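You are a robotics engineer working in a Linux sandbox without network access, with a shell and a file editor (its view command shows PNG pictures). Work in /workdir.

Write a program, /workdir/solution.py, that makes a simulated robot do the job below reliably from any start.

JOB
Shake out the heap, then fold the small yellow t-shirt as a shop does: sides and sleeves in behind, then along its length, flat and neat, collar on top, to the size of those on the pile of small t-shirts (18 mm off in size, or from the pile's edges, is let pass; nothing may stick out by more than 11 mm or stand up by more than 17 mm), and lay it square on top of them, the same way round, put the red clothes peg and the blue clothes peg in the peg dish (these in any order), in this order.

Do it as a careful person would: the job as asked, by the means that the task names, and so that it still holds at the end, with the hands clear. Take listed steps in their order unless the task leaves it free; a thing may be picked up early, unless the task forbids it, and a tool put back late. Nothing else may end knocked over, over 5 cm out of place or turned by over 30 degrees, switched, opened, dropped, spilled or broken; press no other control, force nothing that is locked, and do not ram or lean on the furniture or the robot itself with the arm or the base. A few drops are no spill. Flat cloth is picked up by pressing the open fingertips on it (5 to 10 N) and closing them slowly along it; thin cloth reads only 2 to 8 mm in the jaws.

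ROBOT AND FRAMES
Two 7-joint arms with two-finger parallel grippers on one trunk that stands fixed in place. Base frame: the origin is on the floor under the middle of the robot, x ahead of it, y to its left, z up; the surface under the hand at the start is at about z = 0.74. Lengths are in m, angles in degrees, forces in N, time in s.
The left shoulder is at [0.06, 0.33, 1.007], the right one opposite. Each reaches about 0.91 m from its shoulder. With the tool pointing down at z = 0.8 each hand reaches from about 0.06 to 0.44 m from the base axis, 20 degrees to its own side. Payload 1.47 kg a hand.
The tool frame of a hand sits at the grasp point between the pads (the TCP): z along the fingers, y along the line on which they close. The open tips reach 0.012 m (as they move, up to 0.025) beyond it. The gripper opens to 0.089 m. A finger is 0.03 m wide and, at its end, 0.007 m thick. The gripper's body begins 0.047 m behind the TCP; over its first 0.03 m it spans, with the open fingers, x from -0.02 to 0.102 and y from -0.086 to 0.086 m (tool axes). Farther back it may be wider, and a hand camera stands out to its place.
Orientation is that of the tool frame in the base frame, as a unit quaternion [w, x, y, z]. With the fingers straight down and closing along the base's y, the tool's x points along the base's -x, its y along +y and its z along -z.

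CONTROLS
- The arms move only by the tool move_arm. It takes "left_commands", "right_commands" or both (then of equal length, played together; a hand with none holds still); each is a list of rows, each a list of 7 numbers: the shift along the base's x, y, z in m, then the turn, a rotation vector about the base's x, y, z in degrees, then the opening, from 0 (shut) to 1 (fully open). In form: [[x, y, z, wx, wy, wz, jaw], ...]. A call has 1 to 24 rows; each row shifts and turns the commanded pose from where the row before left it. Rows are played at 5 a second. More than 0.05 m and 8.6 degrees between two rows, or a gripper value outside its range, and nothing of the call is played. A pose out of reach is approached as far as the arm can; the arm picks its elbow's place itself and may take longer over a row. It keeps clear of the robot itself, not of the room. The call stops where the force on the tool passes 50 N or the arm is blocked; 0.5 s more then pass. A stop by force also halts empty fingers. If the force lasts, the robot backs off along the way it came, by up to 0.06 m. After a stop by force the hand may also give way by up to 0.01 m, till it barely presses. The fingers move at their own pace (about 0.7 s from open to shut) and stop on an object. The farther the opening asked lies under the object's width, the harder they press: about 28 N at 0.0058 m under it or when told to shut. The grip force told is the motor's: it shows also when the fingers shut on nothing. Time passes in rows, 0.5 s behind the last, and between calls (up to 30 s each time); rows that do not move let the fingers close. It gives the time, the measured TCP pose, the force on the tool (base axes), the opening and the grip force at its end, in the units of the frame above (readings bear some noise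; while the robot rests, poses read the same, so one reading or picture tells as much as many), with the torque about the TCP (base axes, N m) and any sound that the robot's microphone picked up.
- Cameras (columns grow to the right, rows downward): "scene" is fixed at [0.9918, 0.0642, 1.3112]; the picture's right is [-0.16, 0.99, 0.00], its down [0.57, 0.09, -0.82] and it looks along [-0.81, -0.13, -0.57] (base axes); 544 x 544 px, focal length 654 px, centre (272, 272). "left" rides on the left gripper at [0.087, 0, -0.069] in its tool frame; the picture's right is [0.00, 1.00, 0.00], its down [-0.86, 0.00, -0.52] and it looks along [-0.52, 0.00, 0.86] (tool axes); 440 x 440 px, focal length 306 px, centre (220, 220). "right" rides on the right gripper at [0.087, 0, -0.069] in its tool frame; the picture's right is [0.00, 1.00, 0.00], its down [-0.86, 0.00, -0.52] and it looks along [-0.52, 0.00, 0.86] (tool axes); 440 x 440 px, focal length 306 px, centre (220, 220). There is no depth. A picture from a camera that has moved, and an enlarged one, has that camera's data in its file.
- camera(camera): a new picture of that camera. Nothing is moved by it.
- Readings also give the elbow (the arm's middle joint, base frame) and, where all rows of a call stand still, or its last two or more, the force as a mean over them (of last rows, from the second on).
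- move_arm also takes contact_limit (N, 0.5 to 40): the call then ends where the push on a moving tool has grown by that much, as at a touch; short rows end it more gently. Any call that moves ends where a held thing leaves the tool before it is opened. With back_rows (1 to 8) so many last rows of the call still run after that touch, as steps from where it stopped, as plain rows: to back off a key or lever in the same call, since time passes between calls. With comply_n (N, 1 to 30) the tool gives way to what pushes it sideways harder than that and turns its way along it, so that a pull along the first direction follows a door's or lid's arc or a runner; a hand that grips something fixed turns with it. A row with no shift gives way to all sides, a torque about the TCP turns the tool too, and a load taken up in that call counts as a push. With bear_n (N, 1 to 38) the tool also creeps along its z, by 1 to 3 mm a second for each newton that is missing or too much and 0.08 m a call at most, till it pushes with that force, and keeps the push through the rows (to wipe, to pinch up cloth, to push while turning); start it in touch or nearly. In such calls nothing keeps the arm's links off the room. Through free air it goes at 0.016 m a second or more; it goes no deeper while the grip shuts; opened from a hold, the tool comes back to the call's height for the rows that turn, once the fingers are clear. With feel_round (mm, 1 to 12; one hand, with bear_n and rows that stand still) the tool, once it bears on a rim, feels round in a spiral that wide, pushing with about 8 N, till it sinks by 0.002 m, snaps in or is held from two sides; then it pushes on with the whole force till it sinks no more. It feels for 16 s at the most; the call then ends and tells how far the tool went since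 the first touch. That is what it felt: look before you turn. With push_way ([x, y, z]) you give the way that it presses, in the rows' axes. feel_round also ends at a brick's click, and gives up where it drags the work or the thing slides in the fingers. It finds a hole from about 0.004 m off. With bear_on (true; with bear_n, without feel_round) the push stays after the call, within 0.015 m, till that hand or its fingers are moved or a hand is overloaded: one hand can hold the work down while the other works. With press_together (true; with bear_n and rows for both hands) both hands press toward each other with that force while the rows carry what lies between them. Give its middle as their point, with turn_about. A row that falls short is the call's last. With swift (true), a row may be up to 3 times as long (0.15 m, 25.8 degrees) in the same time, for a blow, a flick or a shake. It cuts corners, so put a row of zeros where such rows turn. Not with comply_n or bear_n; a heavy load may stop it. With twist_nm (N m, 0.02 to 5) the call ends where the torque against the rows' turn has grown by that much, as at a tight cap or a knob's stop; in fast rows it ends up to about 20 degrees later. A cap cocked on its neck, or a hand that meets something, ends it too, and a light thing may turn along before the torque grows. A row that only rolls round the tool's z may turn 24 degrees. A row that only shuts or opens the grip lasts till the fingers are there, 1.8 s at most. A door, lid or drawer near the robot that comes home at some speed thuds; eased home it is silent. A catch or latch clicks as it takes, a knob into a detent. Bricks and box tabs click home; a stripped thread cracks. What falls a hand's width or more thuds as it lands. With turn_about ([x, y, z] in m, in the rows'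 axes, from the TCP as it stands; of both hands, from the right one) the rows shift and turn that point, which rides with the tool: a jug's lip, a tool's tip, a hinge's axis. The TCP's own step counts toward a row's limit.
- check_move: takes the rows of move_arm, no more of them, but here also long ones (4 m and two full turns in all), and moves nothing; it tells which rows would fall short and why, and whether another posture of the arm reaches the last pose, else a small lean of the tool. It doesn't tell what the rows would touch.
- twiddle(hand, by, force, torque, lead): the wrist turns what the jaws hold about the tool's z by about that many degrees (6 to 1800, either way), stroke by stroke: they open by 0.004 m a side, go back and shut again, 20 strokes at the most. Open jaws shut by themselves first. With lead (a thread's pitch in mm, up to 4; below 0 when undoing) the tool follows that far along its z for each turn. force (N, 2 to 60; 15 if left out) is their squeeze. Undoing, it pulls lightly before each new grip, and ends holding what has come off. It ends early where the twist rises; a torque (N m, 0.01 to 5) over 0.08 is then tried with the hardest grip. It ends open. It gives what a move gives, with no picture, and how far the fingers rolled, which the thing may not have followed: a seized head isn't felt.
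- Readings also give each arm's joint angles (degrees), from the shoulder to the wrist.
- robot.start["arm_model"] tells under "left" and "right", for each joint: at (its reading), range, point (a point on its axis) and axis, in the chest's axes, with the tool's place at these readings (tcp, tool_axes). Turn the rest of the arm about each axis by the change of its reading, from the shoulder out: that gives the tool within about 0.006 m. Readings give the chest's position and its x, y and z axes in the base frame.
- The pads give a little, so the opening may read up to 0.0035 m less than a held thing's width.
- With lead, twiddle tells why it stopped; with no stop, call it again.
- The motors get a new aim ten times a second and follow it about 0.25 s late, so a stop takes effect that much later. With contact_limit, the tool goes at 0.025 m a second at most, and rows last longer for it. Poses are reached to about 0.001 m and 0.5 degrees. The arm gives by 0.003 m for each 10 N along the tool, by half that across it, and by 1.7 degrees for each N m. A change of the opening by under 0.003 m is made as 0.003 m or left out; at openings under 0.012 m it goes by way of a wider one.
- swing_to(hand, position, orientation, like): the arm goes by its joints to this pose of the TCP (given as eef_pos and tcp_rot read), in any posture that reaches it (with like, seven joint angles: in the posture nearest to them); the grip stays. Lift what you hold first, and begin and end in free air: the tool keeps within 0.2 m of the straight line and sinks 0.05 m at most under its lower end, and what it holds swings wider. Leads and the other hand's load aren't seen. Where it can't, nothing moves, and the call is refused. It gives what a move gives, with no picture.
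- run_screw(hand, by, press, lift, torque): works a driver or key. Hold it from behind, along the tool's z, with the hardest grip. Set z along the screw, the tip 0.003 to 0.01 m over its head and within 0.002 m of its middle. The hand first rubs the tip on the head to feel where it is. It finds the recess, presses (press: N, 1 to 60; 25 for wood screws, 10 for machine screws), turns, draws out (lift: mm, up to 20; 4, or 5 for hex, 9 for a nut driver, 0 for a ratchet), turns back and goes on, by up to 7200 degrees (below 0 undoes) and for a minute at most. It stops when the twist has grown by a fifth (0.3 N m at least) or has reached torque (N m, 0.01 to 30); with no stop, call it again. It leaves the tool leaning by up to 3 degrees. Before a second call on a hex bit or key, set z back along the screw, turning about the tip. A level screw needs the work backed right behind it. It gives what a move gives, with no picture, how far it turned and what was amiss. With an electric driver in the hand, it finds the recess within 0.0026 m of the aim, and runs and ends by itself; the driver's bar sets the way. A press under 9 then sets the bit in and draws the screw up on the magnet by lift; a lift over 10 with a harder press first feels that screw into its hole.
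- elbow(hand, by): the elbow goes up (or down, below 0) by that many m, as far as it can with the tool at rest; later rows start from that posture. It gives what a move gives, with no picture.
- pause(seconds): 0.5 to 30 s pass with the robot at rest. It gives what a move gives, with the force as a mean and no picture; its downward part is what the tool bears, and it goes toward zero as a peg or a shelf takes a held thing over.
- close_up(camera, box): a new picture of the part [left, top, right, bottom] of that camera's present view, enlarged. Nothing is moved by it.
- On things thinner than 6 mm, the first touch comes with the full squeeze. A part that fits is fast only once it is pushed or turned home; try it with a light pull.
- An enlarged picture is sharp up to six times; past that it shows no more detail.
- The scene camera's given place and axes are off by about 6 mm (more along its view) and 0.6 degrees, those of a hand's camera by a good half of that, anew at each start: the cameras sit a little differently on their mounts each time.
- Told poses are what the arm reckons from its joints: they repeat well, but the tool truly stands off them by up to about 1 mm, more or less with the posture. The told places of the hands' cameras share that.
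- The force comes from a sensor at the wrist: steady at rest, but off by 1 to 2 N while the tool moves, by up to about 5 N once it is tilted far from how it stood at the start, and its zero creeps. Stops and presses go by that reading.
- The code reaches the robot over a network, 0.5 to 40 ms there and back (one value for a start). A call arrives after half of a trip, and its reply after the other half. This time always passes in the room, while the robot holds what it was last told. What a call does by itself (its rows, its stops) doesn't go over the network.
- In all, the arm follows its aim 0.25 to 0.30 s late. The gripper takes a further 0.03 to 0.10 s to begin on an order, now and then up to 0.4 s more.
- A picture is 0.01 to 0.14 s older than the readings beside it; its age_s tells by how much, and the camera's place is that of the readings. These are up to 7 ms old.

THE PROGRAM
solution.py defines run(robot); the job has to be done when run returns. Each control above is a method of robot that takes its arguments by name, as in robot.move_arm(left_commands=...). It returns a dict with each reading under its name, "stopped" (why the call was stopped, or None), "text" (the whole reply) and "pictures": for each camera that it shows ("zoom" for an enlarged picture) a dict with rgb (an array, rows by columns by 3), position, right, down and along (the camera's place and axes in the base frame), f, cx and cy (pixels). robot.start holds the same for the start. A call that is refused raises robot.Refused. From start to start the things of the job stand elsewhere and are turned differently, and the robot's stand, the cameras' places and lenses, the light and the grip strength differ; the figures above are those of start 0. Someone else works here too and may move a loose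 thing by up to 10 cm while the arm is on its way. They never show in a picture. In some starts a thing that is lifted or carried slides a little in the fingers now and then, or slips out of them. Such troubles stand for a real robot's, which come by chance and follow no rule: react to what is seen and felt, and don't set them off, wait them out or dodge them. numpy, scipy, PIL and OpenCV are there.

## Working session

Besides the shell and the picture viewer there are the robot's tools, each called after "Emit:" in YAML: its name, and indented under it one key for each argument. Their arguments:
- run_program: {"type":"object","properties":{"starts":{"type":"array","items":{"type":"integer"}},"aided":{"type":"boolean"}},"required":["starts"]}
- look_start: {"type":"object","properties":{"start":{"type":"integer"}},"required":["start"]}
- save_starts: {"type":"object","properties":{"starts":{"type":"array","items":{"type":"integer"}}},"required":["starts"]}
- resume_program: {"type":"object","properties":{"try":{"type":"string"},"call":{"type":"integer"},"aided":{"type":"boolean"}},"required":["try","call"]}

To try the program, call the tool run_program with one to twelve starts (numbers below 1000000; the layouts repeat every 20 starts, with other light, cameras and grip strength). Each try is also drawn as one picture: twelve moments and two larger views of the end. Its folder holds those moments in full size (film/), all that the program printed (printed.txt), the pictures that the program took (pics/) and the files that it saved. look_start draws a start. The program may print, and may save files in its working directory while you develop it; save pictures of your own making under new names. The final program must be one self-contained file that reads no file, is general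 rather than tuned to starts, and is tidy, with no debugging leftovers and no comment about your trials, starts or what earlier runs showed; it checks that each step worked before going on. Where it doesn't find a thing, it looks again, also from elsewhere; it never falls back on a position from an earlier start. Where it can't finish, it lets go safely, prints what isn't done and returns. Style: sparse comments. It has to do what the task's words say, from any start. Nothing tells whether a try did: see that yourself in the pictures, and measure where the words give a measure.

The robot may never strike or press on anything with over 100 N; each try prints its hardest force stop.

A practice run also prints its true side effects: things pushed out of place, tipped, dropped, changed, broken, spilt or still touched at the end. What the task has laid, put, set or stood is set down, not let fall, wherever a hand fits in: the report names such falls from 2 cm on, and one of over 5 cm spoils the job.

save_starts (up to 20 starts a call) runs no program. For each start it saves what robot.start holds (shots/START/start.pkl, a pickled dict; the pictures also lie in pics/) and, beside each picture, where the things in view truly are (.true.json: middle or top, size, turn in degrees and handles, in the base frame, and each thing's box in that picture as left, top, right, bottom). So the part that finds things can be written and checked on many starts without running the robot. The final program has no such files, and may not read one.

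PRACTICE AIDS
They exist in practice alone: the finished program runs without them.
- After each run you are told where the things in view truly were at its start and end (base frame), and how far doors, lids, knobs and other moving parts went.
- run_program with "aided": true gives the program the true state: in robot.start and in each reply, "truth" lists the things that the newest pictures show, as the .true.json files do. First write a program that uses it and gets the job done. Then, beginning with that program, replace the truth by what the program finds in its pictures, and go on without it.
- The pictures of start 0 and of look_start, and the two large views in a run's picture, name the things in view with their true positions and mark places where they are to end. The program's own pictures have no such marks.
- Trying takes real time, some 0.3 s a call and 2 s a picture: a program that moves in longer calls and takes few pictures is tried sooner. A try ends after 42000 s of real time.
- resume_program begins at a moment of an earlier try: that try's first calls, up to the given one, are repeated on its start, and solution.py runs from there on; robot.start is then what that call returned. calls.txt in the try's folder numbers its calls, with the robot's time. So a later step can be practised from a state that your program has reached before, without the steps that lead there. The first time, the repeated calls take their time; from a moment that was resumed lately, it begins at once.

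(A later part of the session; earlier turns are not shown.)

```bash
cd /workdir; cat w/arms.py; cat w/vis.py
```

```text
class Arms:
    """Moves the hands; places are those of the shut fingertips."""

    def __init__(self, robot):
        self.robot = robot
        self.now = robot.start
        self.jaw = {h: 1. for h in HANDS}
        self.heading = {}

    def rot(self, hand):
        return Rot.from_quat(np.roll(self.now[hand + '_tcp_rot'], -1))

    def nib(self, hand):
        return np.array(self.now[hand + '_eef_pos']) + NIB * self.rot(hand).apply(UP)

    def force(self, hand):
        return np.array(self.now[hand + '_force'])

    def play(self, rows, **options):
        for i in range(0, len(next(iter(rows.values()))), 24):
            part = {h + '_commands': np.array(r[i:i + 24], float).tolist() for h, r in rows.items()}
            self.now = self.robot.move_arm(**part, **options)
            log(self.now, list(rows))
            for h in rows:
                self.jaw[h] = part[h + '_commands'][-1][6]
            if self.now['stopped']:
                return False
        return True

    def move(self, paths, step=0.048, **options):
        """paths: for each hand a list of (nib, orientation, opening); None keeps the last."""
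        last = {h: (self.nib(h), self.rot(h), self.jaw[h]) for h in paths}
        rows = {h: [] for h in paths}
        turn = 8.4 * min(2.5, max(1, step / 0.048))
        for stops in zip(*paths.values()):
            legs, n = {}, 1
            for h, stop in zip(paths, stops):
                p0, r0, j0 = last[h]
                p1, r1, j1 = last[h] = [old if new is None else new for new, old in zip([*stop, None, None], last[h])]
                spin = (r1 * r0.inv()).as_rotvec(degrees=True)
                shift = p1 - p0 - NIB * (r1.apply(UP) - r0.apply(UP))
                n = max(n, int(np.ceil(max(norm(shift) / step, norm(spin) / turn) - 1e-6)))
                legs[h] = shift, spin, j0, j1
            for h, (shift, spin, j0, j1) in legs.items():
                rows[h] += [[*shift / n, *spin / n, j0 + (j1 - j0) * (k + 1) / n] for k in range(n)]
        return self.play(rows, swift=step > 0.049, **options)

    def swing(self, hand, nib, rot):
        self.now = self.robot.swing_to(hand=hand, position=(nib - NIB * rot.apply(UP)).tolist(),
                                       orientation=np.roll(rot.as_quat(), 1).tolist(), like=POSTURE[hand])
        log(self.now, [hand])

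    def carry(self, paths, step=0.048):
        """Takes held cloth through places, with the heading of the pinch."""
        return self.move({h: [(p, reaching(h, p, facing(self.heading[h]))) for p in path]
                          for h, path in paths.items()}, step)

    def stance(self, hand, xy, heading, least=0):
        """The heading and lean nearest to those asked for that reach a place."""
        own = azimuth(hand, xy)
        for share in np.linspace(0, 1, 11):
            h = heading + (own - heading) * share
            for lean in range(least, max(least, int(16 + 32 * share)) + 1, 2):
                if stretch(hand, at(xy, 0.03), facing(h, lean)) < 0.625:
                    return h, lean
        return own, 48

    def pinch(self, targets, width=0.04, base=0., lift=0.03):
        """targets: for each hand a place and a heading; the fingers close across the heading."""
        poses = {}
        short = NIB + 0.030 - np.sqrt(0.055 ** 2 - (width / 2 - 0.0089) ** 2)
        for h, (xy, *wish) in targets.items():
            self.heading[h], lean = self.stance(h, xy, *wish)
            rot = facing(self.heading[h], lean)
            poses[h] = at(xy, base + 0.002 + 0.012 * np.sin(np.radians(lean))) + short * rot.apply(UP), rot
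        self.move({h: [(p + 0.07 * UP, r, width / FULL)] for h, (p, r) in poses.items()}, 0.1)
        self.move({h: [(p + 0.025 * UP, r), (p + 0.005 * UP, r), (p, r)] for h, (p, r) in poses.items()})
        rows = {}
        for h in targets:
            trim = np.clip((self.force(h)[2] - 5) * 0.0003, -0.0015, 0.006)
            rock = WIG * way(self.heading[h])
            rows[h] = [[*rock * (-1) ** k, trim * (k == 0), 0, 0, 0, width / FULL * max(0, 1 - (k + 1) / 4)]
                       for k in range(8)] + [[0, 0, lift / 3, 0, 0, 0, 0], [0, 0, lift * 2 / 3, 0, 0, 0, 0]]
        self.play(rows)
        return all(self.now[h + '_width'] > 0.0008 for h in targets)

    def release(self, hands, away=None):
        rows = {}
        for h in hands:
            e = np.zeros(2) if away is None else away
            rows[h] = [[*0.001 * e, 0.0015, 0, 0, 0, 0.3], [*0.002 * e, 0.002, 0, 0, 0, 0.3],
                       [*0.008 * e, 0.003, 0, 0, 0, 0.3], [*0.02 * e, 0.02, 0, 0, 0, 0.3], [0, 0, 0.045, 0, 0, 0, 0.3]]
        self.play(rows)

    def shake(self, hands, size, times=2):
        self.play({h: [[0, 0, -size, 0, 0, 0, 0], [0] * 7, [0, 0, size, 0, 0, 0, 0], [0] * 7] * times for h in hands},
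                  swift=True)


RES = 0.002
GX, GY, GN = 1.15, 0.45, (520, 720)


def cell(xy):
    xy = np.asarray(xy, float)
    return np.stack([GY - xy[..., 1], GX - xy[..., 0]], -1) / RES


def place(uv):
    uv = np.asarray(uv, float)
    return np.stack([GX - uv[..., 1] * RES, GY - uv[..., 0] * RES], -1)


def disc(r):
    n = 2 * int(round(r / RES)) + 1
    return cv2.getStructuringElement(cv2.MORPH_ELLIPSE, (n, n))


def opened(mask, r):
    return cv2.morphologyEx(mask.astype('u1'), cv2.MORPH_OPEN, disc(r))


def closed(mask, r):
    return cv2.morphologyEx(mask.astype('u1'), cv2.MORPH_CLOSE, disc(r))


def blobs(mask, least=0.):
    """The filled outlines of a mask, largest first."""
    found = cv2.findContours(mask.astype('u1'), cv2.RETR_EXTERNAL, cv2.CHAIN_APPROX_NONE)[0]
    found = sorted((c for c in found if cv2.contourArea(c) * RES ** 2 > least), key=cv2.contourArea, reverse=True)
    return [Blob(c) for c in found[:8]]


class Blob:
    def __init__(self, contour):
        self.mask = cv2.drawContours(np.zeros(GN, 'u1'), [contour], -1, 1, -1)
        self.edge = place(contour[:, 0])
        self.points = place(np.argwhere(self.mask)[:, ::-1])
        self.centre = self.points.mean(0)
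        self.area = len(self.points) * RES ** 2

    def nearest(self, xy):
        return self.edge[np.argmin(norm(self.edge - xy, axis=1))]


class View:
    """A picture laid out on a level plane, with its colours sorted."""

    def __init__(self, pic, z=TABLE + 0.005):
        self.pic = pic
        xy = place(np.dstack(np.meshgrid(np.arange(GN[1]), np.arange(GN[0]))))
        ray = np.dstack([xy, np.full(GN, z)]) - pic['position']
        depth = np.maximum(ray @ pic['along'], 1e-3)
        u = pic['cx'] + pic['f'] * (ray @ pic['right']) / depth - 0.5
        v = pic['cy'] + pic['f'] * (ray @ pic['down']) / depth - 0.5
        rows, cols = pic['rgb'].shape[:2]
        self.seen = (u > 0) & (u < cols - 1) & (v > 0) & (v < rows - 1)
        rgb = cv2.GaussianBlur(np.asarray(pic['rgb'], 'f4'), (0, 0), 0.7)
        self.rgb = cv2.remap(rgb, u.astype('f4'), v.astype('f4'), cv2.INTER_LINEAR) * self.seen[..., None]
        r, g, b = np.moveaxis(self.rgb + 1, 2, 0)
        woody = (r > g) & (g > b) & (b > 0.55 * g) & (g > 60) & (r > 1.15 * b)
        wood = np.median(self.rgb[woody], axis=0) if woody.sum() > 500 else np.array([175., 135., 95.])
        hue = (g - b) / np.maximum(r - b, 8) - (wood[1] - wood[2]) / (wood[0] - wood[2])
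        depth = wood[2] / wood[1] - b / g
        warm = (r > g * 0.97) & (r > 1.25 * b) & (g > 18)
        dim = np.clip(1 - g / wood[1], 0, 1)
        score = hue + 0.45 * depth - 0.22 * dim
        self.yellow = warm & (score > 0.08) & (hue > 0.055)
        self.sure = warm & (score > 0.2) & (hue > 0.08) & (depth > 0.22)
        self.wood = warm & ~self.yellow & (np.abs(hue) < 0.1) & (g > 0.4 * wood[1])
        self.hue, self.depth, self.score = hue, depth, score

    def shirt(self):
        near = cv2.dilate(opened(self.sure, 0.004), disc(0.03)) > 0
        bright = self.rgb[..., 0] > 215
        mask = opened(closed(self.yellow & (near | bright), 0.002), 0.004)
        found = blobs(mask, 0.004)
        return max(found, key=lambda b: self.sure[b.mask > 0].sum(), default=None)
```

```bash
cd /workdir; cat w/e5.py
```

```text
WIG = 0.0012
DRY = False
KEY = {.3613: 0, .3702: 1, .4832: 2, .4062: 3, .471: 4, .3926: 5, .3853: 6, .3955: 7, .3558: 8, .431: 9, .3523: 10, .5583: 11, .3906: 12, .3575: 13, .4376: 14, .3928: 15, .371: 16, .4097: 17, .4432: 19}
# second tip, hold heading, second hem lay, cuff share, release lean, hands in length fold
VAR = {0: ('S', 90, 0, 0, 0, 2), 1: ('S', 0, 0, 1, 25, 1), 2: ('S', 90, 1, 1, 25, 2), 5: ('S', 90, 0, 1, 25, 1), 9: ('S', 0, 0, 0, 0, 2), 14: ('S', 0, 1, 0, 25, 1),
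       4: ('H', 90, 0, 1, 0, 1), 7: ('H', 0, 0, 0, 25, 2), 10: ('H', 90, 1, 0, 25, 2), 12: ('H', 0, 1, 1, 0, 1), 16: ('H', 0, 0, 1, 25, 2), 19: ('H', 90, 0, 0, 25, 1)}

class Job:
    def __init__(s, robot):
        s.robot = robot; s.a = Arms(robot)
        loglook(robot.start, 'start'); CALL[0] = 0
        c = np.array(TRUTH['small yellow t-shirt']['centre'][:2]); s.c = c
        s.x0 = c[0] - 0.25; s.xh = max(0.385, s.x0 + 0.035); s.yc = c[1] + 0.015; s.ymax = c[1] + 0.255
        s.park = {'left': (np.array([0.45, 0.12, 1.13]), facing(-35, 45)), 'right': (np.array([s.xh + 0.05, s.yc - 0.03, 1.24]), facing(0, 33))}
    def look(s, cam='right'):
        r = s.robot.camera(camera=cam); loglook(r, cam)
        if cam == 'right': s.view = View(r['pictures'][cam]); s.blob = s.view.shirt()
    def home(s, hs=HANDS):
        s.a.move({h: [(*s.park[h], 1.)] for h in hs}, 0.11); s.look()
    def keys(s, ideal):
        t = TRUTH['small yellow t-shirt']
        if DRY: return [np.array(p, float) for p in ideal]
        return [np.array(p[:2]) for p in t['own_corners']] + [np.array(t['neck'][:2])]
    def flat(s, o, a=0):
        u = way(a); v = leftof(u); o = np.array(o)
        return [o - 0.15 * v, o + 0.15 * v, o + 0.28 * u + 0.225 * v, o + 0.28 * u - 0.225 * v, o + 0.42 * u]
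    def edge(s, p, inset=0.013):
        if DRY: return p
        e = s.blob.nearest(p); inner = s.blob.points[norm(s.blob.points - e, axis=1) < 0.04].mean(0)
        return e + inset * unit(inner - e)
    def near(s, h, heading, xy):
        own = azimuth(h, xy); return own + wrap(heading - own, 180)
    def line(s, q, out):
        a = s.a
        a.pinch({'right': (q, s.near('right', out, q))}, 0.045)
        top = np.array([s.xh + 0.18, s.yc - 0.06, 1.36])
        a.carry({'right': [at(q, 0.2)]}, 0.1)
        a.heading['right'] = 0
        a.carry({'right': [top]}, 0.1)
        a.shake(['right'], 0.09)
        end = np.array([s.xh + 0.02, s.yc + 0.18]); d = way(-42)
        a.carry({'right': [at(end + 0.53 * d, 0.56)]}, 0.07)
        a.carry({'right': [at(end + 0.52 * d, 0.51), at(end + 0.03 * d, 0.05), at(end, 0.012)]}, 0.06)
        a.release(['right']); s.home(['right'])
        return end, d
    def spread(s, pts, heads, span, hang, mid, d, drag, travel, high):
        a = s.a
        ok = a.pinch({h: (p, s.near(h, hd, p)) for h, p, hd in zip(HANDS, pts, heads)})
        turn = angle(d) - angle(pts[1] - pts[0])
        for h in HANDS: a.heading[h] = np.clip(a.heading[h] + wrap(turn), -130, 110)
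        def pair(m, z): return {'left': at(m - d * span / 2, z), 'right': at(m + d * span / 2, z)}
        def both(stops, step=0.048): return a.carry({h: [pair(m, z)[h] for m, z in stops] for h in HANDS}, step)
        while norm(pair(mid - drag * travel, hang)['left'] - SHOULDER['left']) > 0.895: travel -= 0.01
        say('travel', travel)
        begin = mid - drag * travel
        hold = mid - drag * travel * (0.7 if drag[0] < 0 else 1)
        both([(hold, hang + high)], 0.08)
        for i in range(5):
            f = (a.force('left') - a.force('right'))[:2] @ d / 2
            if f > 0.9 or DRY: break
            span += 0.016
            both([(hold, hang + high)])
        span -= max(0, f - 1) * 0.004
        say('span', span, f)
        a.shake(HANDS, 0.06)
        s.look('scene')
        both([(begin, hang + 0.02)])
        both([(begin + 0.01 * drag, hang), (mid - 0.04 * drag, 0.04), (mid, 0.012)], 0.055)
        a.release(HANDS); s.home()
    def hemlay(s, ideal, hd):
        H1, H2, S1, S2, N = s.keys(ideal)
        l, r = sorted([H1, H2], key=lambda p: -p[1]); l, r = s.edge(l, 0.017), s.edge(r, 0.017); e = angle(r - l)
        heads = (e + 3, e + 3) if hd else (e + 90, e + 90)
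        s.spread((l, r), heads, 0.25, 0.41, np.array([s.xh + 0.005, s.yc - 0.01]), way(-86), way(184), 0.43, 0.07)
    def side(s, sign, ideal, share, lean):
        a = s.a
        H1, H2, S1, S2, N = s.keys(ideal)
        if sign > 0:
            s.o = (H1 + H2) / 2; s.u = unit(N - s.o)
        o, u = s.o, s.u; v = sign * leftof(u)
        H, S = (H2, S1) if ((H2 - H1) @ v > 0) else (H1, S2)
        H = s.edge(H, 0) - 0.010 * v + 0.014 * u
        if share and not DRY:
            c = s.blob.edge[norm(s.blob.edge - S, axis=1) < 0.07]
            S = c[np.argmax(c @ (v + 0.25 * u))] - 0.014 * v - 0.008 * u
        else: S = s.edge(S, 0.012)
        pts = {'left': H, 'right': S}
        a.pinch({'left': (H, angle(u) - 12, 44), 'right': (S, angle(u) + 12 * (sign > 0))}, lift=0.015)
        R0 = {h: a.rot(h) for h in HANDS}
        shift = 0.03
        if sign > 0:
            while norm(o - (0.143 - shift) * v - SHOULDER['left'][:2]) > 0.765 and o[1] + 0.107 + shift < s.ymax - 0.04: shift += 0.005
        else: shift = 0.
        say('side', sign, o, u, H, S, shift)
        s.o = o = o + shift * v
        paths = {}
        for h, p in pts.items():
            along, out = (p - o) @ u, (p - o) @ v + shift - 0.02
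            line = 0.09 + 0.0225 * along / 0.40; flap = out - line
            def P(lat, z, l=0):
                q = at(o + along * u + lat * v, z)
                return q, reaching(h, q, tilt(angle(v), l * (0.6 if h == 'left' else 0)) * R0[h], 0.628)
            paths[h] = [P(out - 0.004, 0.03), P(line + 0.55 * flap, 0.012 + 0.6 * flap), P(line - 0.2 * flap, 0.012 + 0.7 * flap, lean / 2), P(line - 0.8 * flap, 0.016 + 0.3 * flap, lean), P(line - flap + 0.003, 0.016, lean)]
        a.move(paths, 0.035)
        a.release(HANDS, -v); s.home()
    def length(s, n):
        a = s.a; o, u = s.o, s.u; v = leftof(u)
        if DRY: lo, hi, mid = 0, 0.43, 0
        else:
            A, B = (s.blob.points - o) @ u, (s.blob.points - o) @ v
            mid = (np.percentile(B, 2) + np.percentile(B, 98)) / 2
            lo, hi = np.percentile(A[abs(B - mid) < 0.06], 0.7), np.percentile(A, 99.7)
        say('length', lo, hi, mid)
        o = o + mid * v + lo * u; flap = hi - lo - 0.244 - 0.032
        pts = {'left': 0.068, 'right': -0.068} if n == 2 else {'right': 0.}
        a.pinch({h: (o + 0.012 * u + l * v, angle(u) - 90) for h, l in pts.items()}, lift=0.015) if n == 1 else a.pinch({h: (o + 0.012 * u + l * v, angle(u) + (90 if h == 'left' else -90)) for h, l in pts.items()}, lift=0.015)
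        back = 0.02
        while n == 2 and norm(o + (2 * flap + 0.03 - back) * u + 0.068 * v - SHOULDER['left'][:2]) > 0.78: back += 0.01
        f = o + (flap + 0.032 - back) * u
        a.carry({h: [at(f + x * u + l * v, z) for x, z in [(-flap + 0.006, 0.035), (-0.55 * flap, 0.012 + 0.65 * flap), (0.2 * flap, 0.012 + 0.8 * flap), (0.8 * flap, 0.02 + 0.3 * flap), (flap - 0.008, 0.024)]] for h, l in pts.items()}, 0.04)
        a.release(list(pts), u); s.home()
        s.f = f
    def transfer(s):
        a = s.a; u = s.u; v = leftof(u); f = s.f
        if not DRY:
            A, B = (s.blob.points - f) @ u, (s.blob.points - f) @ v
            mid = (np.percentile(B, 2) + np.percentile(B, 98)) / 2
            f = f + mid * v + np.percentile(A[abs(B - mid) < 0.04], 0.7) * u
        t = TRUTH.get('small green t-shirt') or next((t for k, t in TRUTH.items() if 'green' in k), dict(centre=[s.c[0], s.c[1] - 0.35], yaw=-90))
        pc = np.array(t['centre'][:2]); pu = way(wrap(t['yaw'] + 90, 180))
        say('pile', t, f)
        a.pinch({'right': (f + 0.014 * u, angle(u) + 90)}, 0.05)
        a.carry({'right': [at(f + 0.04 * u, 0.12), at(f + 0.2 * u, 0.33)]})
        s.look('scene'); s.look('left')
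        far = pc + 0.11 * pu; near = pc - 0.115 * pu
        a.heading['right'] = angle(pu)
        a.carry({'right': [at((f + 0.2 * u + far) / 2, 0.33)]})
        a.heading['right'] = angle(pu) - 90
        a.carry({'right': [at(far, 0.31)]})
        s.look('scene'); s.look('left')
        a.carry({'right': [at(far, 0.27), at(near + 0.03 * pu, 0.08), at(near, 0.055)]}, 0.04)
        a.release(['right'], -pu)
        s.park['right'] = (at(pc - 0.07 * pu, 0.38), facing(0, 33))
        s.home(['right']); s.look('scene')

class Dry(Arms):
    def __init__(s, robot, a):
        s.__dict__.update(a.__dict__); s.real = dict(a.now); s.now = dict(a.now); s.acc = {h: [] for h in HANDS}; s.tags = []
    def move(s, paths, step=0.048, **o):
        for stops in zip(*paths.values()):
            Arms.move(s, {h: [p] for h, p in zip(paths, stops)}, step)
    def play(s, rows, **o):
        f = sys._getframe(1); names = []
        while f and f.f_code.co_name != 'run': names.append(f.f_code.co_name); f = f.f_back
        tag = '.'.join(n for n in names[::-1] if n not in ('play', 'move'))
        for h in HANDS:
            R = Rot.identity(); d = np.zeros(3)
            for r in rows.get(h, []): d = d + r[:3]; R = Rot.from_rotvec(r[3:6], degrees=True) * R
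            s.acc[h].append([*d, *R.as_rotvec(degrees=True), 0.3])
            s.now[h + '_eef_pos'] = np.array(s.now[h + '_eef_pos']) + d
            s.now[h + '_tcp_rot'] = np.roll((R * s.rot(h)).as_quat(), 1)
        s.tags.append(tag)
        if 'home' in tag and len(rows) == 2 or len(s.tags) == 24 or tag in ('line.home', 'transfer.home'):
            try: t = s.robot.check_move(**{h + '_commands': np.array(s.acc[h], float).tolist() for h in HANDS})['text']
            except Exception as e: t = repr(e)
            say(list(enumerate(s.tags, 1))); say('  CHECK', t[:900])
            s.acc = {h: [] for h in HANDS}; s.tags = []

def run(robot):
    global TABLE, WIG
    j = Job(robot); a = j.a
    second, hd, again, share, lean, n = VAR[KEY[robot.start['right_eef_pos'][0]]]
    say(second, hd, again, share, lean, n)
    for h in HANDS[::-1]: a.swing(h, *j.park[h])
    j.look()
    if DRY:
        for WIG in (0.0006, 0.0012, 0.002, 0.0012)[:4 * (second == 'S' and hd == 90 and not again)]:
            a.pinch({'right': (j.c + [-0.15, 0.15], 0)})
        j.home(); j.a = a = Dry(robot, a)
    H1, H2, S1, S2, N = j.keys([j.c] * 2 + [j.c + [0.018, -0.1]] * 2 + [j.c + [0.1, -0.06]])
    q = S1 + 0.015 * unit(N - S1)
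    end, d = j.line(q, angle(q - j.c))
    H1, H2, S1, S2, N = j.keys([end + 0.48 * d, end, end, end + 0.46 * d, end])
    l, r = j.edge(S1, 0.015), j.edge(H1 if second == 'H' else S2, 0.015); e = angle(r - l)
    d = way(-72); mid = np.array([j.xh + 0.31, j.yc])
    j.spread((l, r), (e, e), 0.41, 0.31, mid, d, leftof(d), 0.32, 0.07)
    if second == 'S':
        j.hemlay(j.flat(mid - 0.28 * leftof(d), 18), hd)
    else:
        H1, H2, S1, S2, N = j.keys([mid, mid, mid - 0.22 * d, mid + [-0.3, -0.11], mid + [-0.26, 0.14]])
        pts = []
        for S in (S1, S2):
            m = N + 0.5 * (S - N); o = leftof(unit(S - N)); o = o * np.sign(o @ (N - (S1 + S2) / 2))
            pts.append(j.edge(m + 0.04 * o, 0.014))
        e = angle(pts[1] - pts[0]); d = way(-78)
        j.spread(pts, (e + 3, e + 3) if hd else (e + 90, e + 90), 0.21, 0.39, np.array([j.xh + 0.375, j.yc + 0.04]), d, leftof(d), 0.41, 0.07)
    o = [j.xh, j.yc]
    if again: j.hemlay(j.flat(o, 12 * (second == 'H')), hd)
    j.side(1, j.flat(o), share, lean)
    j.side(-1, j.flat(j.o), share, lean)
    j.length(n)
    j.transfer()
```

```bash
cd /workdir; cat w/e10.py; cat w/st.py; cat w/last.py
```

```text
WIG = 0.0012
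class X:
    def __init__(s, robot):
        s.robot = robot; s.a = Arms(robot); loglook(robot.start, 'start'); say('clock', time.time())
        s.pc = np.array([0.421, -0.639]); s.pu = way(-10); s.pv = leftof(s.pu)
    def look(s, cam='right'):
        r = s.robot.camera(camera=cam); loglook(r, cam); return r['pictures'][cam]
    def stereo(s, c, z=0.):
        R = facing(0, 31.3); cam = R.apply([0.087, 0, -0.069 - NIB])
        s.a.move({'right': [(at(c + [-0.03, -0.06], 0.33 + z) - cam, R, 1.)]}, 0.11); p = s.look()
        s.a.move({'right': [(at(c + [-0.03, 0.06], 0.33 + z) - cam, R, 1.)]}, 0.11); p = s.look()
        s.blob = View(p, TABLE + 0.016 + z).shirt()
    def box(s, u):
        v = leftof(u); A, B = s.blob.points @ u, s.blob.points @ v
        ma, mb = A.mean(), B.mean()
        a = np.percentile(A[abs(B - mb) < 0.04], [0.5, 99.5]); b = np.percentile(B[abs(A - ma) < 0.04], [0.5, 99.5])
        say('box', a, b, np.diff(a), np.diff(b)); return a, b
    def go(s, stops, step=0.03):
        s.a.move({'right': [(p, reaching('right', p, facing(h))) for p, h in stops]}, step)
    def tow(s, u, R=0.1, H=0.125, tail=0.03):
        a = s.a; v = leftof(u); pu, pv = s.pu, s.pv
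        f = np.array([0.503, -0.214]) + 0.012 * u
        a.pinch({'right': (f, angle(u) - 90)}, 0.045, lift=0.008)
        def stop(pivot, th, z, under=0., L=0.19):
            rel = max(0, z - 0.02 - under); l = np.sqrt(L ** 2 - rel ** 2) - 0.1 * rel
            return at(pivot + l * way(th), z), th + 90 - 360
        p0 = f + 0.19 * u; th0 = angle(u) + 180; th1 = angle(pu) + 270
        Q = lambda x, y: s.pc + x * pu + y * pv
        end = -0.122 + 0.03 + 0.19
        stops = [stop(p0, t, 0.02) for t in np.linspace(th0, th1, 5)[1:]]
        stops += [stop(Q(end + tail + R, 0.38), th1, 0.05), stop(Q(end + tail + R, 0.31), th1, H)]
        s.go(stops, 0.04); s.look('left')
        stops = [stop(Q(end + tail + R, R), th1, H)]
        for t in np.linspace(0, 90, 7)[1:]:
            stops.append(stop(Q(end + tail + R * np.cos(np.radians(t)), R - R * np.sin(np.radians(t))), th1 - t, H, 0.04 * t / 90))
        s.go(stops[:4], 0.04); s.look('left')
        s.go(stops[4:] + [stop(Q(end, 0), th1 - 90, H, 0.04)], 0.04); s.look('left'); say(TRUTH.get('small folded green t-shirt'))
        s.go([stop(Q(end, 0), th1 - 90, z, 0.04) for z in (0.1, 0.075, 0.058)], 0.03)
        a.release(['right'], -pu)
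        s.stereo(s.pc - 0.02 * pu, 0.04)

def run(robot):
    x = X(robot); a = x.a
    a.move({'left': [(np.array([0.56, -0.02, 1.05]), facing(-90, 78), 1.)]})
    x.tow(way(3))
    say(TRUTH.get('small folded green t-shirt'))
import sys; sys.path.insert(0,'/workdir/w')
from util import *
def heights(p,q,c,z0,z1,W=0.36,res=0.001):
    box=(c[0]-W/2,c[0]+W/2,c[1]-W/2,c[1]+W/2)
    def prep(p):
        g=np.log(p['rgb'][...,:2].astype('f4').mean(2)+8)
        r=dict(p); r['rgb']=cv2.GaussianBlur(g,(0,0),0.8)-cv2.GaussianBlur(g,(0,0),5); return r
    a,b=prep(p),prep(q); zs=np.arange(z0,z1,0.001); S=[]
    G=lambda x:cv2.GaussianBlur(x,(0,0),4)
    for z in zs:
        A,B=ortho(a,*box,res,z),ortho(b,*box,res,z)
        S.append(G(G(A*B)/np.sqrt(G(A*A)*G(B*B)+1e-10)))
    S=np.array(S); H=cv2.medianBlur(zs[S.argmax(0)].astype('f4'),5)
    return H,S.max(0),box
def show(p,q,c,base,size=480,W=0.36):
    H,Q,box=heights(p,q,c,0.73,base+0.07,W)
    im=ortho(p,*box,0.001,base+0.02)[:H.shape[0],:H.shape[1]]
    hm=cv2.applyColorMap(np.clip((H-base)/0.05*255,0,255).astype('u1'),cv2.COLORMAP_TURBO)[...,::-1].copy(); hm[Q<0.35]//=3
    m=cv2.erode(((im[...,2]<0.35*im[...,1])&(im[...,0]>im[...,1])).astype('u1'),np.ones((13,13)))>0
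    m&=Q>0.4
    pc=np.round((np.percentile(H[m],[5,25,50,75,95,99.5])-base)*1000).astype(int) if m.any() else []
    hm=cv2.resize(hm,(size,size)); cv2.putText(hm,str(pc),(5,18),0,0.55,(255,255,255),1)
    return np.vstack([cv2.resize(im,(size,size)),hm])
def pairs(d):
    ps=[load(f) for f in sorted(glob.glob(d+'/pics/*right.png'))]
    return [(p,q) for p,q in zip(ps,ps[1:]) if abs(np.linalg.norm(p['position']-q['position'])-0.12)<0.01 and p['along'][2]<-0.99 and q['along'][2]<-0.99]
if __name__=='__main__':
    out=[]
    for d in sys.argv[1:]:
        for p,q in pairs('/workdir/runs/'+d):
            c=(p['position']+q['position'])/2
            out.append(show(p,q,c[:2]+[0.03,0],0.781 if c[2]>1.09 else 0.74))
    save('/workdir/w/a.png',np.hstack(out))
import sys; sys.path.insert(0,'/workdir/w')
from st import *
d=sorted(glob.glob('/workdir/runs/*'))[-1] if len(sys.argv)<2 else '/workdir/runs/'+sys.argv[1]
for l in open(d+'/log.txt'):
    if 'stops so far' in l: continue
    if 'truth {' in l:
        t=eval(l.split('truth ')[1]); k=(t['top_z'],t['corners'],t['neck'])
        if k!=globals().get('old'): print('   T',*k)
        old=k
    elif ' look ' not in l: print(l.rstrip().split(' J[')[0][:200] if ' l:' not in l or ' r:' not in l else l.rstrip()[:240])
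out=[]
for p,q in pairs(d):
    c=(p['position']+q['position'])/2
    out.append(show(p,q,c[:2]+[0.04,0],0.781 if 1.13>c[2]>1.09 else 0.74,400,0.36 if c[2]<1.13 else 0.6))
o=[cv2.resize(load(f)['rgb'],(400,400)) for f in sorted(glob.glob(d+'/pics/*.png'))[1:] if 'right' not in f][:4]
o+=[np.zeros((400,400,3),'u1')]*(len(o)%2)
out+=[np.vstack(o[i:i+2]) for i in range(0,len(o),2)]
save('/workdir/w/a.png',np.hstack(out))
```

Emit:
resume_program:
  try: "008_start2"
  call: 78
  aided: true

```text
start 2: the program ran to its end; ended at 170 s after 16 calls; force stops 0; side effects: none; picture: runs/015_start2/film.png
truly, at the start (base frame, m): small yellow t-shirt middle [0.437, -0.296, 0.776], its own corners (two of the hem, then the upper outer ends) [[0.354, -0.287, 0.742], [0.445, -0.27, 0.742], [0.455, -0.398, 0.741], [0.38, -0.223, 0.741]], the middle of its top edge [0.533, -0.36, 0.742], 17% lying open; red clothes peg middle [0.264, 0.023, 0.745], turned -83.0 degrees; peg dish top [0.474, 0.031, 0.744], turned -93.0 degrees; blue clothes peg middle [0.327, 0.051, 0.745], turned -86.0 degrees; peg dish middle [0.474, 0.031, 0.754], turned -93.0 degrees; small folded green t-shirt middle [0.421, -0.639, 0.771], turned -100.0 degrees; small folded blue t-shirt middle [0.418, -0.654, 0.75], turned -102.0 degrees; small linen hamper middle [0.7, 0.077, 0.785], turned -84.0 degrees
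truly, at the end (base frame, m): small yellow t-shirt middle [0.423, -0.68, 0.791], its own corners (two of the hem, then the upper outer ends) [[0.48, -0.702, 0.797], [0.509, -0.641, 0.799], [0.526, -0.656, 0.773], [0.468, -0.684, 0.795]], the middle of its top edge [0.525, -0.76, 0.742], 26% lying open; red clothes peg middle [0.264, 0.023, 0.745], turned -83.0 degrees; peg dish top [0.474, 0.031, 0.744], turned -93.0 degrees; small folded green t-shirt middle [0.397, -0.622, 0.771], turned -116.0 degrees; small folded blue t-shirt middle [0.417, -0.654, 0.75], turned -103.0 degrees; peg dish middle [0.474, 0.031, 0.754], turned -93.0 degrees; small linen hamper middle [0.695, 0.096, 0.785], turned -83.0 degrees; red patch lead middle [0.556, -0.85, 0.743]
```

```bash
cd /workdir; python3 w/last.py
```

```text
   T 0.781 [[0.765, -0.315, 0.748], [0.757, -0.116, 0.755], [0.508, -0.111, 0.759], [0.532, -0.309, 0.754]] [0.77, -0.222, 0.742]
clock 1798501635.3000236
#2 [146.8s/13] run l:[0.56  0.003 1.054] F[ 1.2  0.1 -0.3] w0.0888
#3 [149.4s/23] tow.pinch r:[ 0.515 -0.213  0.835] F[0.1 0.1 0. ] w0.0447
#4 [150.6s/48] tow.pinch r:[ 0.517 -0.213  0.77 ] F[0.7 0.6 7. ] w0.0456
#5 [153.2s/137] tow.pinch r:[ 0.515 -0.214  0.775] F[0.6 0.7 1.9] w0.0057
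#6 [158.1s/285] tow.go r:[ 0.674 -0.518  0.888] F[ 0.   0.1 -0.4] w0.0048
   T 0.881 [[0.83, -0.374, 0.748], [0.628, -0.334, 0.758], [0.582, -0.542, 0.836], [0.765, -0.543, 0.835]] [0.742, -0.345, 0.743]
#8 [162.1s/417] tow.go r:[ 0.489 -0.737  0.89 ] F[ 0.4  0.3 -0.3] w0.0044
   T 0.882 [[0.711, -0.758, 0.742], [0.643, -0.597, 0.754], [0.454, -0.706, 0.795], [0.528, -0.823, 0.833]] [0.685, -0.707, 0.742]
#10 [164.2s/488] tow.go r:[ 0.348 -0.626  0.889] F[0.8 0.1 0.2] w0.0044
   T 0.882 [[0.569, -0.664, 0.75], [0.361, -0.586, 0.802], [0.321, -0.717, 0.849], [0.468, -0.832, 0.744]] [0.524, -0.764, 0.744]
{'name': 'small folded green t-shirt', 'centre': [0.397, -0.622, 0.771], 'size': [0.215, 0.244, 0.021], 'yaw': -116.0, 'tilt': 0, 'foot_top_z': [0.761, 0.781]}
#12 [165.6s/531] tow.go r:[ 0.33  -0.623  0.822] F[0.4 0.4 1.2] w0.0044
#13 [167.3s/577] tow.release r:[ 0.299 -0.618  0.893] F[0.2 0.4 0.1] w0.0265
#14 [169.0s/585] tow.stereo r:[ 0.333 -0.696  1.006] F[-0.5  0.2 -0.2] w0.0888
   T 0.823 [[0.567, -0.658, 0.758], [0.366, -0.571, 0.808], [0.287, -0.705, 0.787], [0.47, -0.833, 0.744]] [0.525, -0.76, 0.742]
#16 [170.0s/588] tow.stereo r:[ 0.332 -0.575  1.005] F[0.  0.1 0.1] w0.0888
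{'name': 'small folded green t-shirt', 'centre': [0.397, -0.622, 0.771], 'size': [0.215, 0.244, 0.021], 'yaw': -116.0, 'tilt': 0, 'foot_top_z': [0.761, 0.781]}
```

View /workdir/w/a.png

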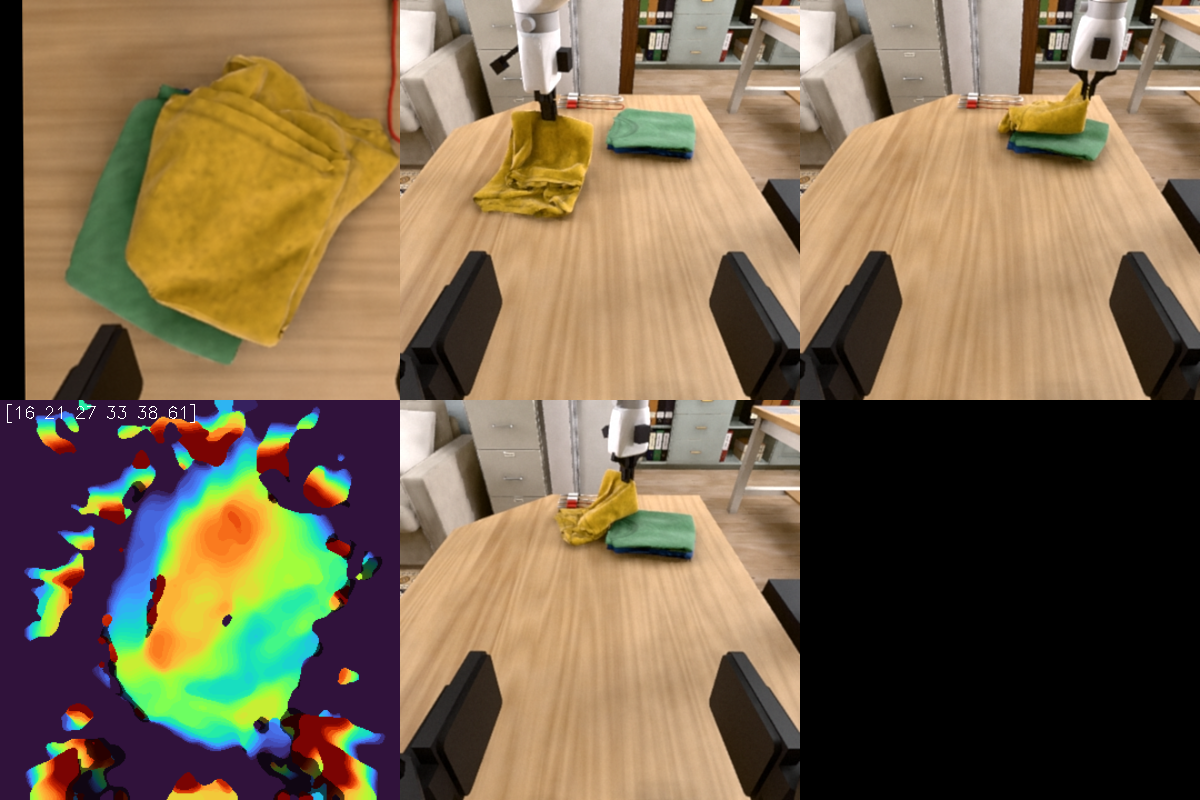

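```bash
cd /workdir; ls runs; for r in 009 010 011 012 013 014; do echo == $r; python3 w/last.py ${r}_start2 | cut -c1-170; cp w/a.png w/t_$r.png; done
```

```text
002_start0
003_start0
004_start0
004_start1
004_start13
004_start17
004_start2
004_start5
005_start0
005_start1
005_start10
005_start14
005_start4
005_start8
006_start0
006_start1
006_start10
006_start12
006_start14
006_start17
006_start19
006_start2
006_start4
006_start5
006_start7
006_start8
007_start16
007_start5
008_start0
008_start1
008_start10
008_start12
008_start14
008_start16
008_start19
008_start2
008_start4
008_start5
008_start7
008_start9
009_start2
010_start0
011_start2
012_start2
013_start2
014_start2
015_start2
== 009
   T 0.781 [[0.765, -0.315, 0.748], [0.757, -0.116, 0.755], [0.508, -0.111, 0.759], [0.532, -0.309, 0.754]] [0.77, -0.222, 0.742]
clock 1798498037.5258775
#2 [146.2s/2610] run l:[0.55  0.131 1.024] F[ 0.   0.  -0.1] w0.0888
#3 [148.2s/2616] stereo r:[ 0.56  -0.271  0.967] F[0.1 0.1 0. ] w0.0888
#5 [149.4s/2622] stereo r:[ 0.561 -0.149  0.965] F[0.2 0.  0.1] w0.0888
box [0.489 0.748] [-0.343 -0.129] [0.258] [0.215]
#7 [152.0s/2630] pull.pinch r:[ 0.513 -0.209  0.836] F[0.1 0.2 0.2] w0.0399
#8 [153.2s/2655] pull.pinch r:[ 0.515 -0.209  0.77 ] F[ 0.4 -0.9  5.7] w0.0403
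#9 [155.7s/2743] pull.pinch r:[ 0.513 -0.21   0.773] F[0.8 0.2 1.8] w0.0048
#10 [158.3s/2835] pull.go r:[ 0.367 -0.37   0.775] F[0.9 0.2 2.2] w0.0048
#11 [159.8s/2880] pull.release r:[ 0.335 -0.365  0.846] F[-0.2  0.   0.3] w0.0269
#12 [161.6s/2885] pull.stereo r:[ 0.397 -0.448  0.965] F[ 0.1 -0.5 -0.2] w0.0884
   T 0.78 [[0.603, -0.484, 0.748], [0.604, -0.285, 0.755], [0.353, -0.278, 0.757], [0.368, -0.466, 0.753]] [0.613, -0.392, 0.743]
#14 [162.6s/2890] pull.stereo r:[ 0.396 -0.328  0.966] F[-0.1 -0.2  0.1] w0.0884
box [0.4   0.666] [-0.388 -0.173] [0.266] [0.215]
#16 [164.5s/2897] sidedrag.pinch r:[ 0.459 -0.463  0.836] F[0.1 0.1 0. ] w0.0397
#17 [165.6s/2916] sidedrag.pinch r:[ 0.461 -0.462  0.77 ] F[-1.4  2.7 11.5] w0.0403
#18 [169.5s/3036] sidedrag.pinch r:[ 0.46  -0.462  0.783] F[0.  0.6 0.4] w0.0036
#19 [171.2s/3082] sidedrag.go r:[ 0.448 -0.532  0.864] F[-0.1  0.4  0.1] w0.0036
   T 0.853 [[0.589, -0.411, 0.754], [0.338, -0.398, 0.757], [0.359, -0.555, 0.825], [0.553, -0.581, 0.792]] [0.566, -0.51, 0.742]
#21 [173.4s/3135] sidedrag.go r:[ 0.408 -0.715  0.819] F[0.1 1.5 1.7] w0.004
#22 [175.0s/3166] sidedrag.release r:[ 0.401 -0.745  0.89 ] F[ 0.1 -0.1  0.4] w0.0269
#23 [176.2s/3168] sidedrag.stereo r:[ 0.354 -0.699  1.006] F[ 0.6  0.4 -0.6] w0.0888
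   T 0.826 [[0.562, -0.554, 0.753], [0.321, -0.514, 0.775], [0.317, -0.706, 0.807], [0.536, -0.711, 0.795]] [0.545, -0.645, 0.774]
#25 [177.3s/3172] sidedrag.stereo r:[ 0.352 -0.579  1.006] F[0.  0.4 0.2] w0.0888
clock 1798498611.4431155
== 010
== 011
   T 0.781 [[0.765, -0.315, 0.748], [0.757, -0.116, 0.755], [0.508, -0.111, 0.759], [0.532, -0.309, 0.754]] [0.77, -0.222, 0.742]
clock 1798498898.8202677
#2 [145.8s/7] run l:[0.579 0.144 0.999] F[ 0.4  0.  -0.3] w0.0888
box [0.488 0.744] [-0.344 -0.133] [0.256] [0.212]
#3 [147.6s/11] flip.pinch r:[ 0.628 -0.111  0.839] F[0.8 0.6 2.2] w0.0403
#4 [148.7s/31] flip.pinch r:[ 0.63  -0.113  0.772] F[-2.2 -2.6 13.7] w0.0416
#5 [152.1s/134] flip.pinch r:[ 0.626 -0.113  0.78 ] F[0.6 0.2 0.9] w0.0036
#6 [155.0s/210] flip.go r:[ 0.638 -0.311  1.043] F[0.1 0.  0. ] w0.0036
   T 1.041 [[0.779, -0.3, 0.746], [0.671, -0.128, 0.756], [0.593, -0.327, 0.943], [0.617, -0.416, 0.827]] [0.739, -0.218, 0.742]
   T 1.041 [[0.779, -0.3, 0.746], [0.671, -0.128, 0.756], [0.593, -0.327, 0.943], [0.617, -0.415, 0.827]] [0.739, -0.218, 0.742]
#9 [157.8s/271] flip.go r:[ 0.449 -0.516  1.046] F[ 0.2 -0.1 -0.5] w0.0036
#10 [161.3s/362] flip.go r:[ 0.412 -0.72   0.828] F[0.2 0.8 0.1] w0.0036
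#11 [162.9s/393] flip.release r:[ 0.405 -0.75   0.898] F[ 0.   0.3 -0.3] w0.0265
#12 [163.8s/401] flip.stereo r:[ 0.334 -0.695  1.005] F[ 0.5  0.  -0.6] w0.0888
   T 0.832 [[0.571, -0.447, 0.747], [0.386, -0.362, 0.757], [0.385, -0.716, 0.802], [0.454, -0.753, 0.786]] [0.494, -0.394, 0.746]
#14 [165.0s/405] flip.stereo r:[ 0.332 -0.577  1.007] F[ 0.3  0.3 -0.3] w0.0888
{'name': 'small folded green t-shirt', 'centre': [0.419, -0.643, 0.771], 'size': [0.215, 0.244, 0.021], 'yaw': -101.0, 'tilt': 0, 'foot_top_z': [0.761, 0.781]}
== 012
   T 0.781 [[0.765, -0.315, 0.748], [0.757, -0.116, 0.755], [0.508, -0.111, 0.759], [0.532, -0.309, 0.754]] [0.77, -0.222, 0.742]
clock 1798499496.6808474
#2 [145.8s/6] run l:[0.558 0.103 0.956] F[ 1.1  0.2 -0.3] w0.0888
box [0.488 0.744] [-0.344 -0.133] [0.256] [0.212]
#3 [148.0s/11] over.scoop r:[ 0.502 -0.215  0.86 ] F[-0.3  0.   0.1] w0.0504
#4 [150.2s/37] over.scoop r:[ 0.5   -0.214  0.779] F[0.2 0.1 0.4] w0.0504
#5 [157.5s/207] over.scoop r:[ 0.512 -0.214  0.768] F[-0.7  0.1  2.6] w0.008
   T 0.781 [[0.765, -0.315, 0.748], [0.757, -0.116, 0.755], [0.506, -0.113, 0.757], [0.529, -0.306, 0.754]] [0.77, -0.222, 0.743]
#7 [160.9s/308] over r:[ 0.569 -0.641  0.779] F[0.7 0.9 1.6] w0.0071
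     > right hand out of reach, approached as far as the arm can: row 13 (row 13: joint 1, 7 at its end (1 is at the shoulder); short by 0.025 m and 1.0 degrees)
   T 0.791 [[0.82, -0.605, 0.747], [0.71, -0.439, 0.755], [0.52, -0.575, 0.768], [0.606, -0.721, 0.773]] [0.776, -0.523, 0.743]
#9 [161.7s/332] over r:[ 0.569 -0.642  0.783] F[0.2 0.3 0. ] w0.0076
     > right hand out of reach, approached as far as the arm can: row 1 (row 1: joint 1, 7 at its end (1 is at the shoulder); short by 0.031 m and 2.0 degrees)
   T 0.79 [[0.82, -0.605, 0.747], [0.71, -0.439, 0.755], [0.519, -0.575, 0.768], [0.607, -0.722, 0.775]] [0.776, -0.523, 0.743]
#11 [164.9s/418] over r:[ 0.32  -0.619  0.853] F[ 0.3  0.2 -0.2] w0.0071
     > right hand out of reach, approached as far as the arm can: row 13 (row 13: joint 1 at its end (1 is at the shoulder); short by 0.021 m and 4.0 degrees)
#12 [165.6s/438] over r:[ 0.319 -0.619  0.852] F[ 0.4  0.2 -0.1] w0.0172
     > right hand out of reach, approached as far as the arm can: row 1 (row 1: joint 1 at its end (1 is at the shoulder); short by 0.038 m and 4.0 degrees)
#13 [166.4s/456] over.stereo r:[ 0.322 -0.622  0.863] F[ 0.2 -0.1  0.1] w0.0483
     > right hand out of reach, approached as far as the arm can: row 1 (row 1: joint 1 at its end (1 is at the shoulder); short by 0.017 m and 9.0 degrees)
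   T 0.831 [[0.556, -0.532, 0.753], [0.314, -0.535, 0.79], [0.312, -0.708, 0.803], [0.555, -0.734, 0.751]] [0.562, -0.644, 0.744]
#15 [168.2s/472] over.stereo r:[ 0.333 -0.576  1.006] F[0.3 0.3 0.6] w0.0884
{'name': 'small folded green t-shirt', 'centre': [0.372, -0.683, 0.771], 'size': [0.215, 0.244, 0.021], 'yaw': -128.0, 'tilt': 0, 'foot_top_z': [0.761, 0.781]}
== 013
   T 0.781 [[0.765, -0.315, 0.748], [0.757, -0.116, 0.755], [0.508, -0.111, 0.759], [0.532, -0.309, 0.754]] [0.77, -0.222, 0.742]
clock 1798500060.6025462
#2 [145.6s/5] run l:[0.559 0.103 0.958] F[ 1.2 -0.4  1.3] w0.0888
#3 [148.6s/12] hang.scoop r:[ 0.5   -0.214  0.859] F[ 0.2  0.1 -0.1] w0.0504
#4 [150.0s/22] hang.scoop r:[ 0.502 -0.214  0.779] F[-0.1  0.   0.3] w0.0504
#5 [157.4s/188] hang.scoop r:[ 0.511 -0.213  0.768] F[0.4 0.  2.6] w0.008
#6 [160.3s/250] hang r:[ 0.69  -0.205  1.092] F[ 0.4 -0.4 -0.8] w0.0071
   T 1.091 [[0.743, -0.262, 0.925], [0.746, -0.143, 0.813], [0.636, -0.152, 0.963], [0.675, -0.297, 0.957]] [0.688, -0.207, 0.804]
#8 [165.3s/397] hang r:[ 0.556 -0.659  1.086] F[ 0.2  0.1 -0.6] w0.0071
     > right hand out of reach, approached as far as the arm can: row 21 (row 21: joint 1 at its end (1 is at the shoulder); short by 0.003 m and 1.0 degrees)
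   T 1.083 [[0.602, -0.571, 0.824], [0.532, -0.582, 1.04], [0.512, -0.722, 0.896], [0.607, -0.722, 0.95]] [0.59, -0.664, 0.799]
#10 [169.5s/507] hang r:[ 0.307 -0.619  0.815] F[0.1 0.2 2.9] w0.0076
#11 [171.9s/542] hang r:[ 0.272 -0.612  0.92 ] F[-0.1 -0.1  0.3] w0.0399
#12 [173.6s/546] hang.stereo r:[ 0.333 -0.697  1.006] F[0.1 0.  0. ] w0.0888
   T 0.843 [[0.574, -0.59, 0.756], [0.33, -0.537, 0.792], [0.309, -0.659, 0.807], [0.549, -0.738, 0.787]] [0.549, -0.687, 0.772]
#14 [174.7s/550] hang.stereo r:[ 0.332 -0.575  1.006] F[ 0.  -0.3  0.2] w0.0888
{'name': 'small folded green t-shirt', 'centre': [0.419, -0.643, 0.771], 'size': [0.215, 0.244, 0.021], 'yaw': -101.0, 'tilt': 0, 'foot_top_z': [0.761, 0.781]}
== 014
   T 0.781 [[0.765, -0.315, 0.748], [0.757, -0.116, 0.755], [0.508, -0.111, 0.759], [0.532, -0.309, 0.754]] [0.77, -0.222, 0.742]
clock 1798500823.7266247
#2 [145.6s/6] run l:[0.559 0.221 1.013] F[ 1.  -0.1  0.5] w0.0888
box [0.488 0.744] [-0.344 -0.133] [0.256] [0.212]
#3 [147.7s/12] pull.pinch r:[ 0.512 -0.212  0.835] F[0.4 0.5 0. ] w0.0403
#4 [148.8s/29] pull.pinch r:[ 0.514 -0.212  0.77 ] F[0.7 0.2 6.8] w0.0407
#5 [151.4s/85] pull.pinch r:[ 0.513 -0.212  0.773] F[0.5 0.5 1.6] w0.0048
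#6 [154.7s/161] pull.go r:[ 0.366 -0.371  0.776] F[0.9 0.1 1.2] w0.0048
#7 [156.3s/188] pull.release r:[ 0.335 -0.365  0.847] F[0.3 0.2 0.7] w0.0269
#8 [158.0s/191] pull.stereo r:[ 0.397 -0.408  0.966] F[-0.2 -0.1  0.3] w0.0888
   T 0.781 [[0.605, -0.289, 0.756], [0.354, -0.276, 0.757], [0.365, -0.465, 0.753], [0.6, -0.489, 0.748]] [0.612, -0.397, 0.743]
#10 [159.0s/194] pull.stereo r:[ 0.397 -0.287  0.965] F[0.3 0.5 0.3] w0.0888
box [0.352 0.608] [-0.464 -0.262] [0.255] [0.202]
#12 [160.3s/198] turn.scoop r:[ 0.475 -0.266  0.849] F[-0.1 -0.4  0. ] w0.0504
#13 [161.9s/209] turn.scoop r:[ 0.476 -0.282  0.779] F[0.  0.5 0.1] w0.0504
#14 [164.0s/264] turn.scoop r:[ 0.475 -0.283  0.77 ] F[0.  0.1 4.8] w0.0084
   T 0.782 [[0.596, -0.28, 0.759], [0.358, -0.272, 0.756], [0.366, -0.465, 0.755], [0.6, -0.489, 0.748]] [0.611, -0.396, 0.744]
#16 [166.4s/328] turn r:[ 0.471 -0.471  0.938] F[ 0.1  0.1 -0.1] w0.0076
   T 0.944 [[0.597, -0.494, 0.749], [0.621, -0.447, 0.749], [0.4, -0.399, 0.89], [0.361, -0.487, 0.755]] [0.595, -0.424, 0.793]
   T 0.944 [[0.597, -0.494, 0.749], [0.621, -0.447, 0.749], [0.399, -0.4, 0.89], [0.362, -0.487, 0.755]] [0.594, -0.421, 0.792]
#19 [168.5s/385] turn r:[ 0.417 -0.659  0.928] F[0.1 0.8 0.4] w0.0076
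   T 0.935 [[0.573, -0.511, 0.741], [0.352, -0.496, 0.771], [0.348, -0.617, 0.881], [0.536, -0.677, 0.875]] [0.548, -0.609, 0.781]
#21 [170.3s/443] turn r:[ 0.404 -0.734  0.815] F[-0.3  0.9  2.1] w0.0076
#22 [172.0s/501] turn r:[ 0.399 -0.764  0.921] F[-0.1  0.1  0.7] w0.0399
#23 [173.3s/507] turn.stereo r:[ 0.333 -0.695  1.005] F[0.  0.  0.1] w0.0888
   T 0.85 [[0.557, -0.512, 0.754], [0.336, -0.518, 0.796], [0.317, -0.704, 0.82], [0.53, -0.724, 0.786]] [0.556, -0.616, 0.768]
#25 [174.4s/513] turn.stereo r:[ 0.332 -0.576  1.006] F[ 0.3  0.4 -0.1] w0.0888
{'name': 'small folded green t-shirt', 'centre': [0.419, -0.643, 0.771], 'size': [0.215, 0.244, 0.021], 'yaw': -101.0, 'tilt': 0, 'foot_top_z': [0.761, 0.781]}Traceback (most recent call last):
  File "/workdir/w/last.py", line 4, in <module>
    for l in open(d+'/log.txt'):
             ~~~~^^^^^^^^^^^^^^
FileNotFoundError: [Errno 2] No such file or directory: '/workdir/runs/010_start2/log.txt'
```

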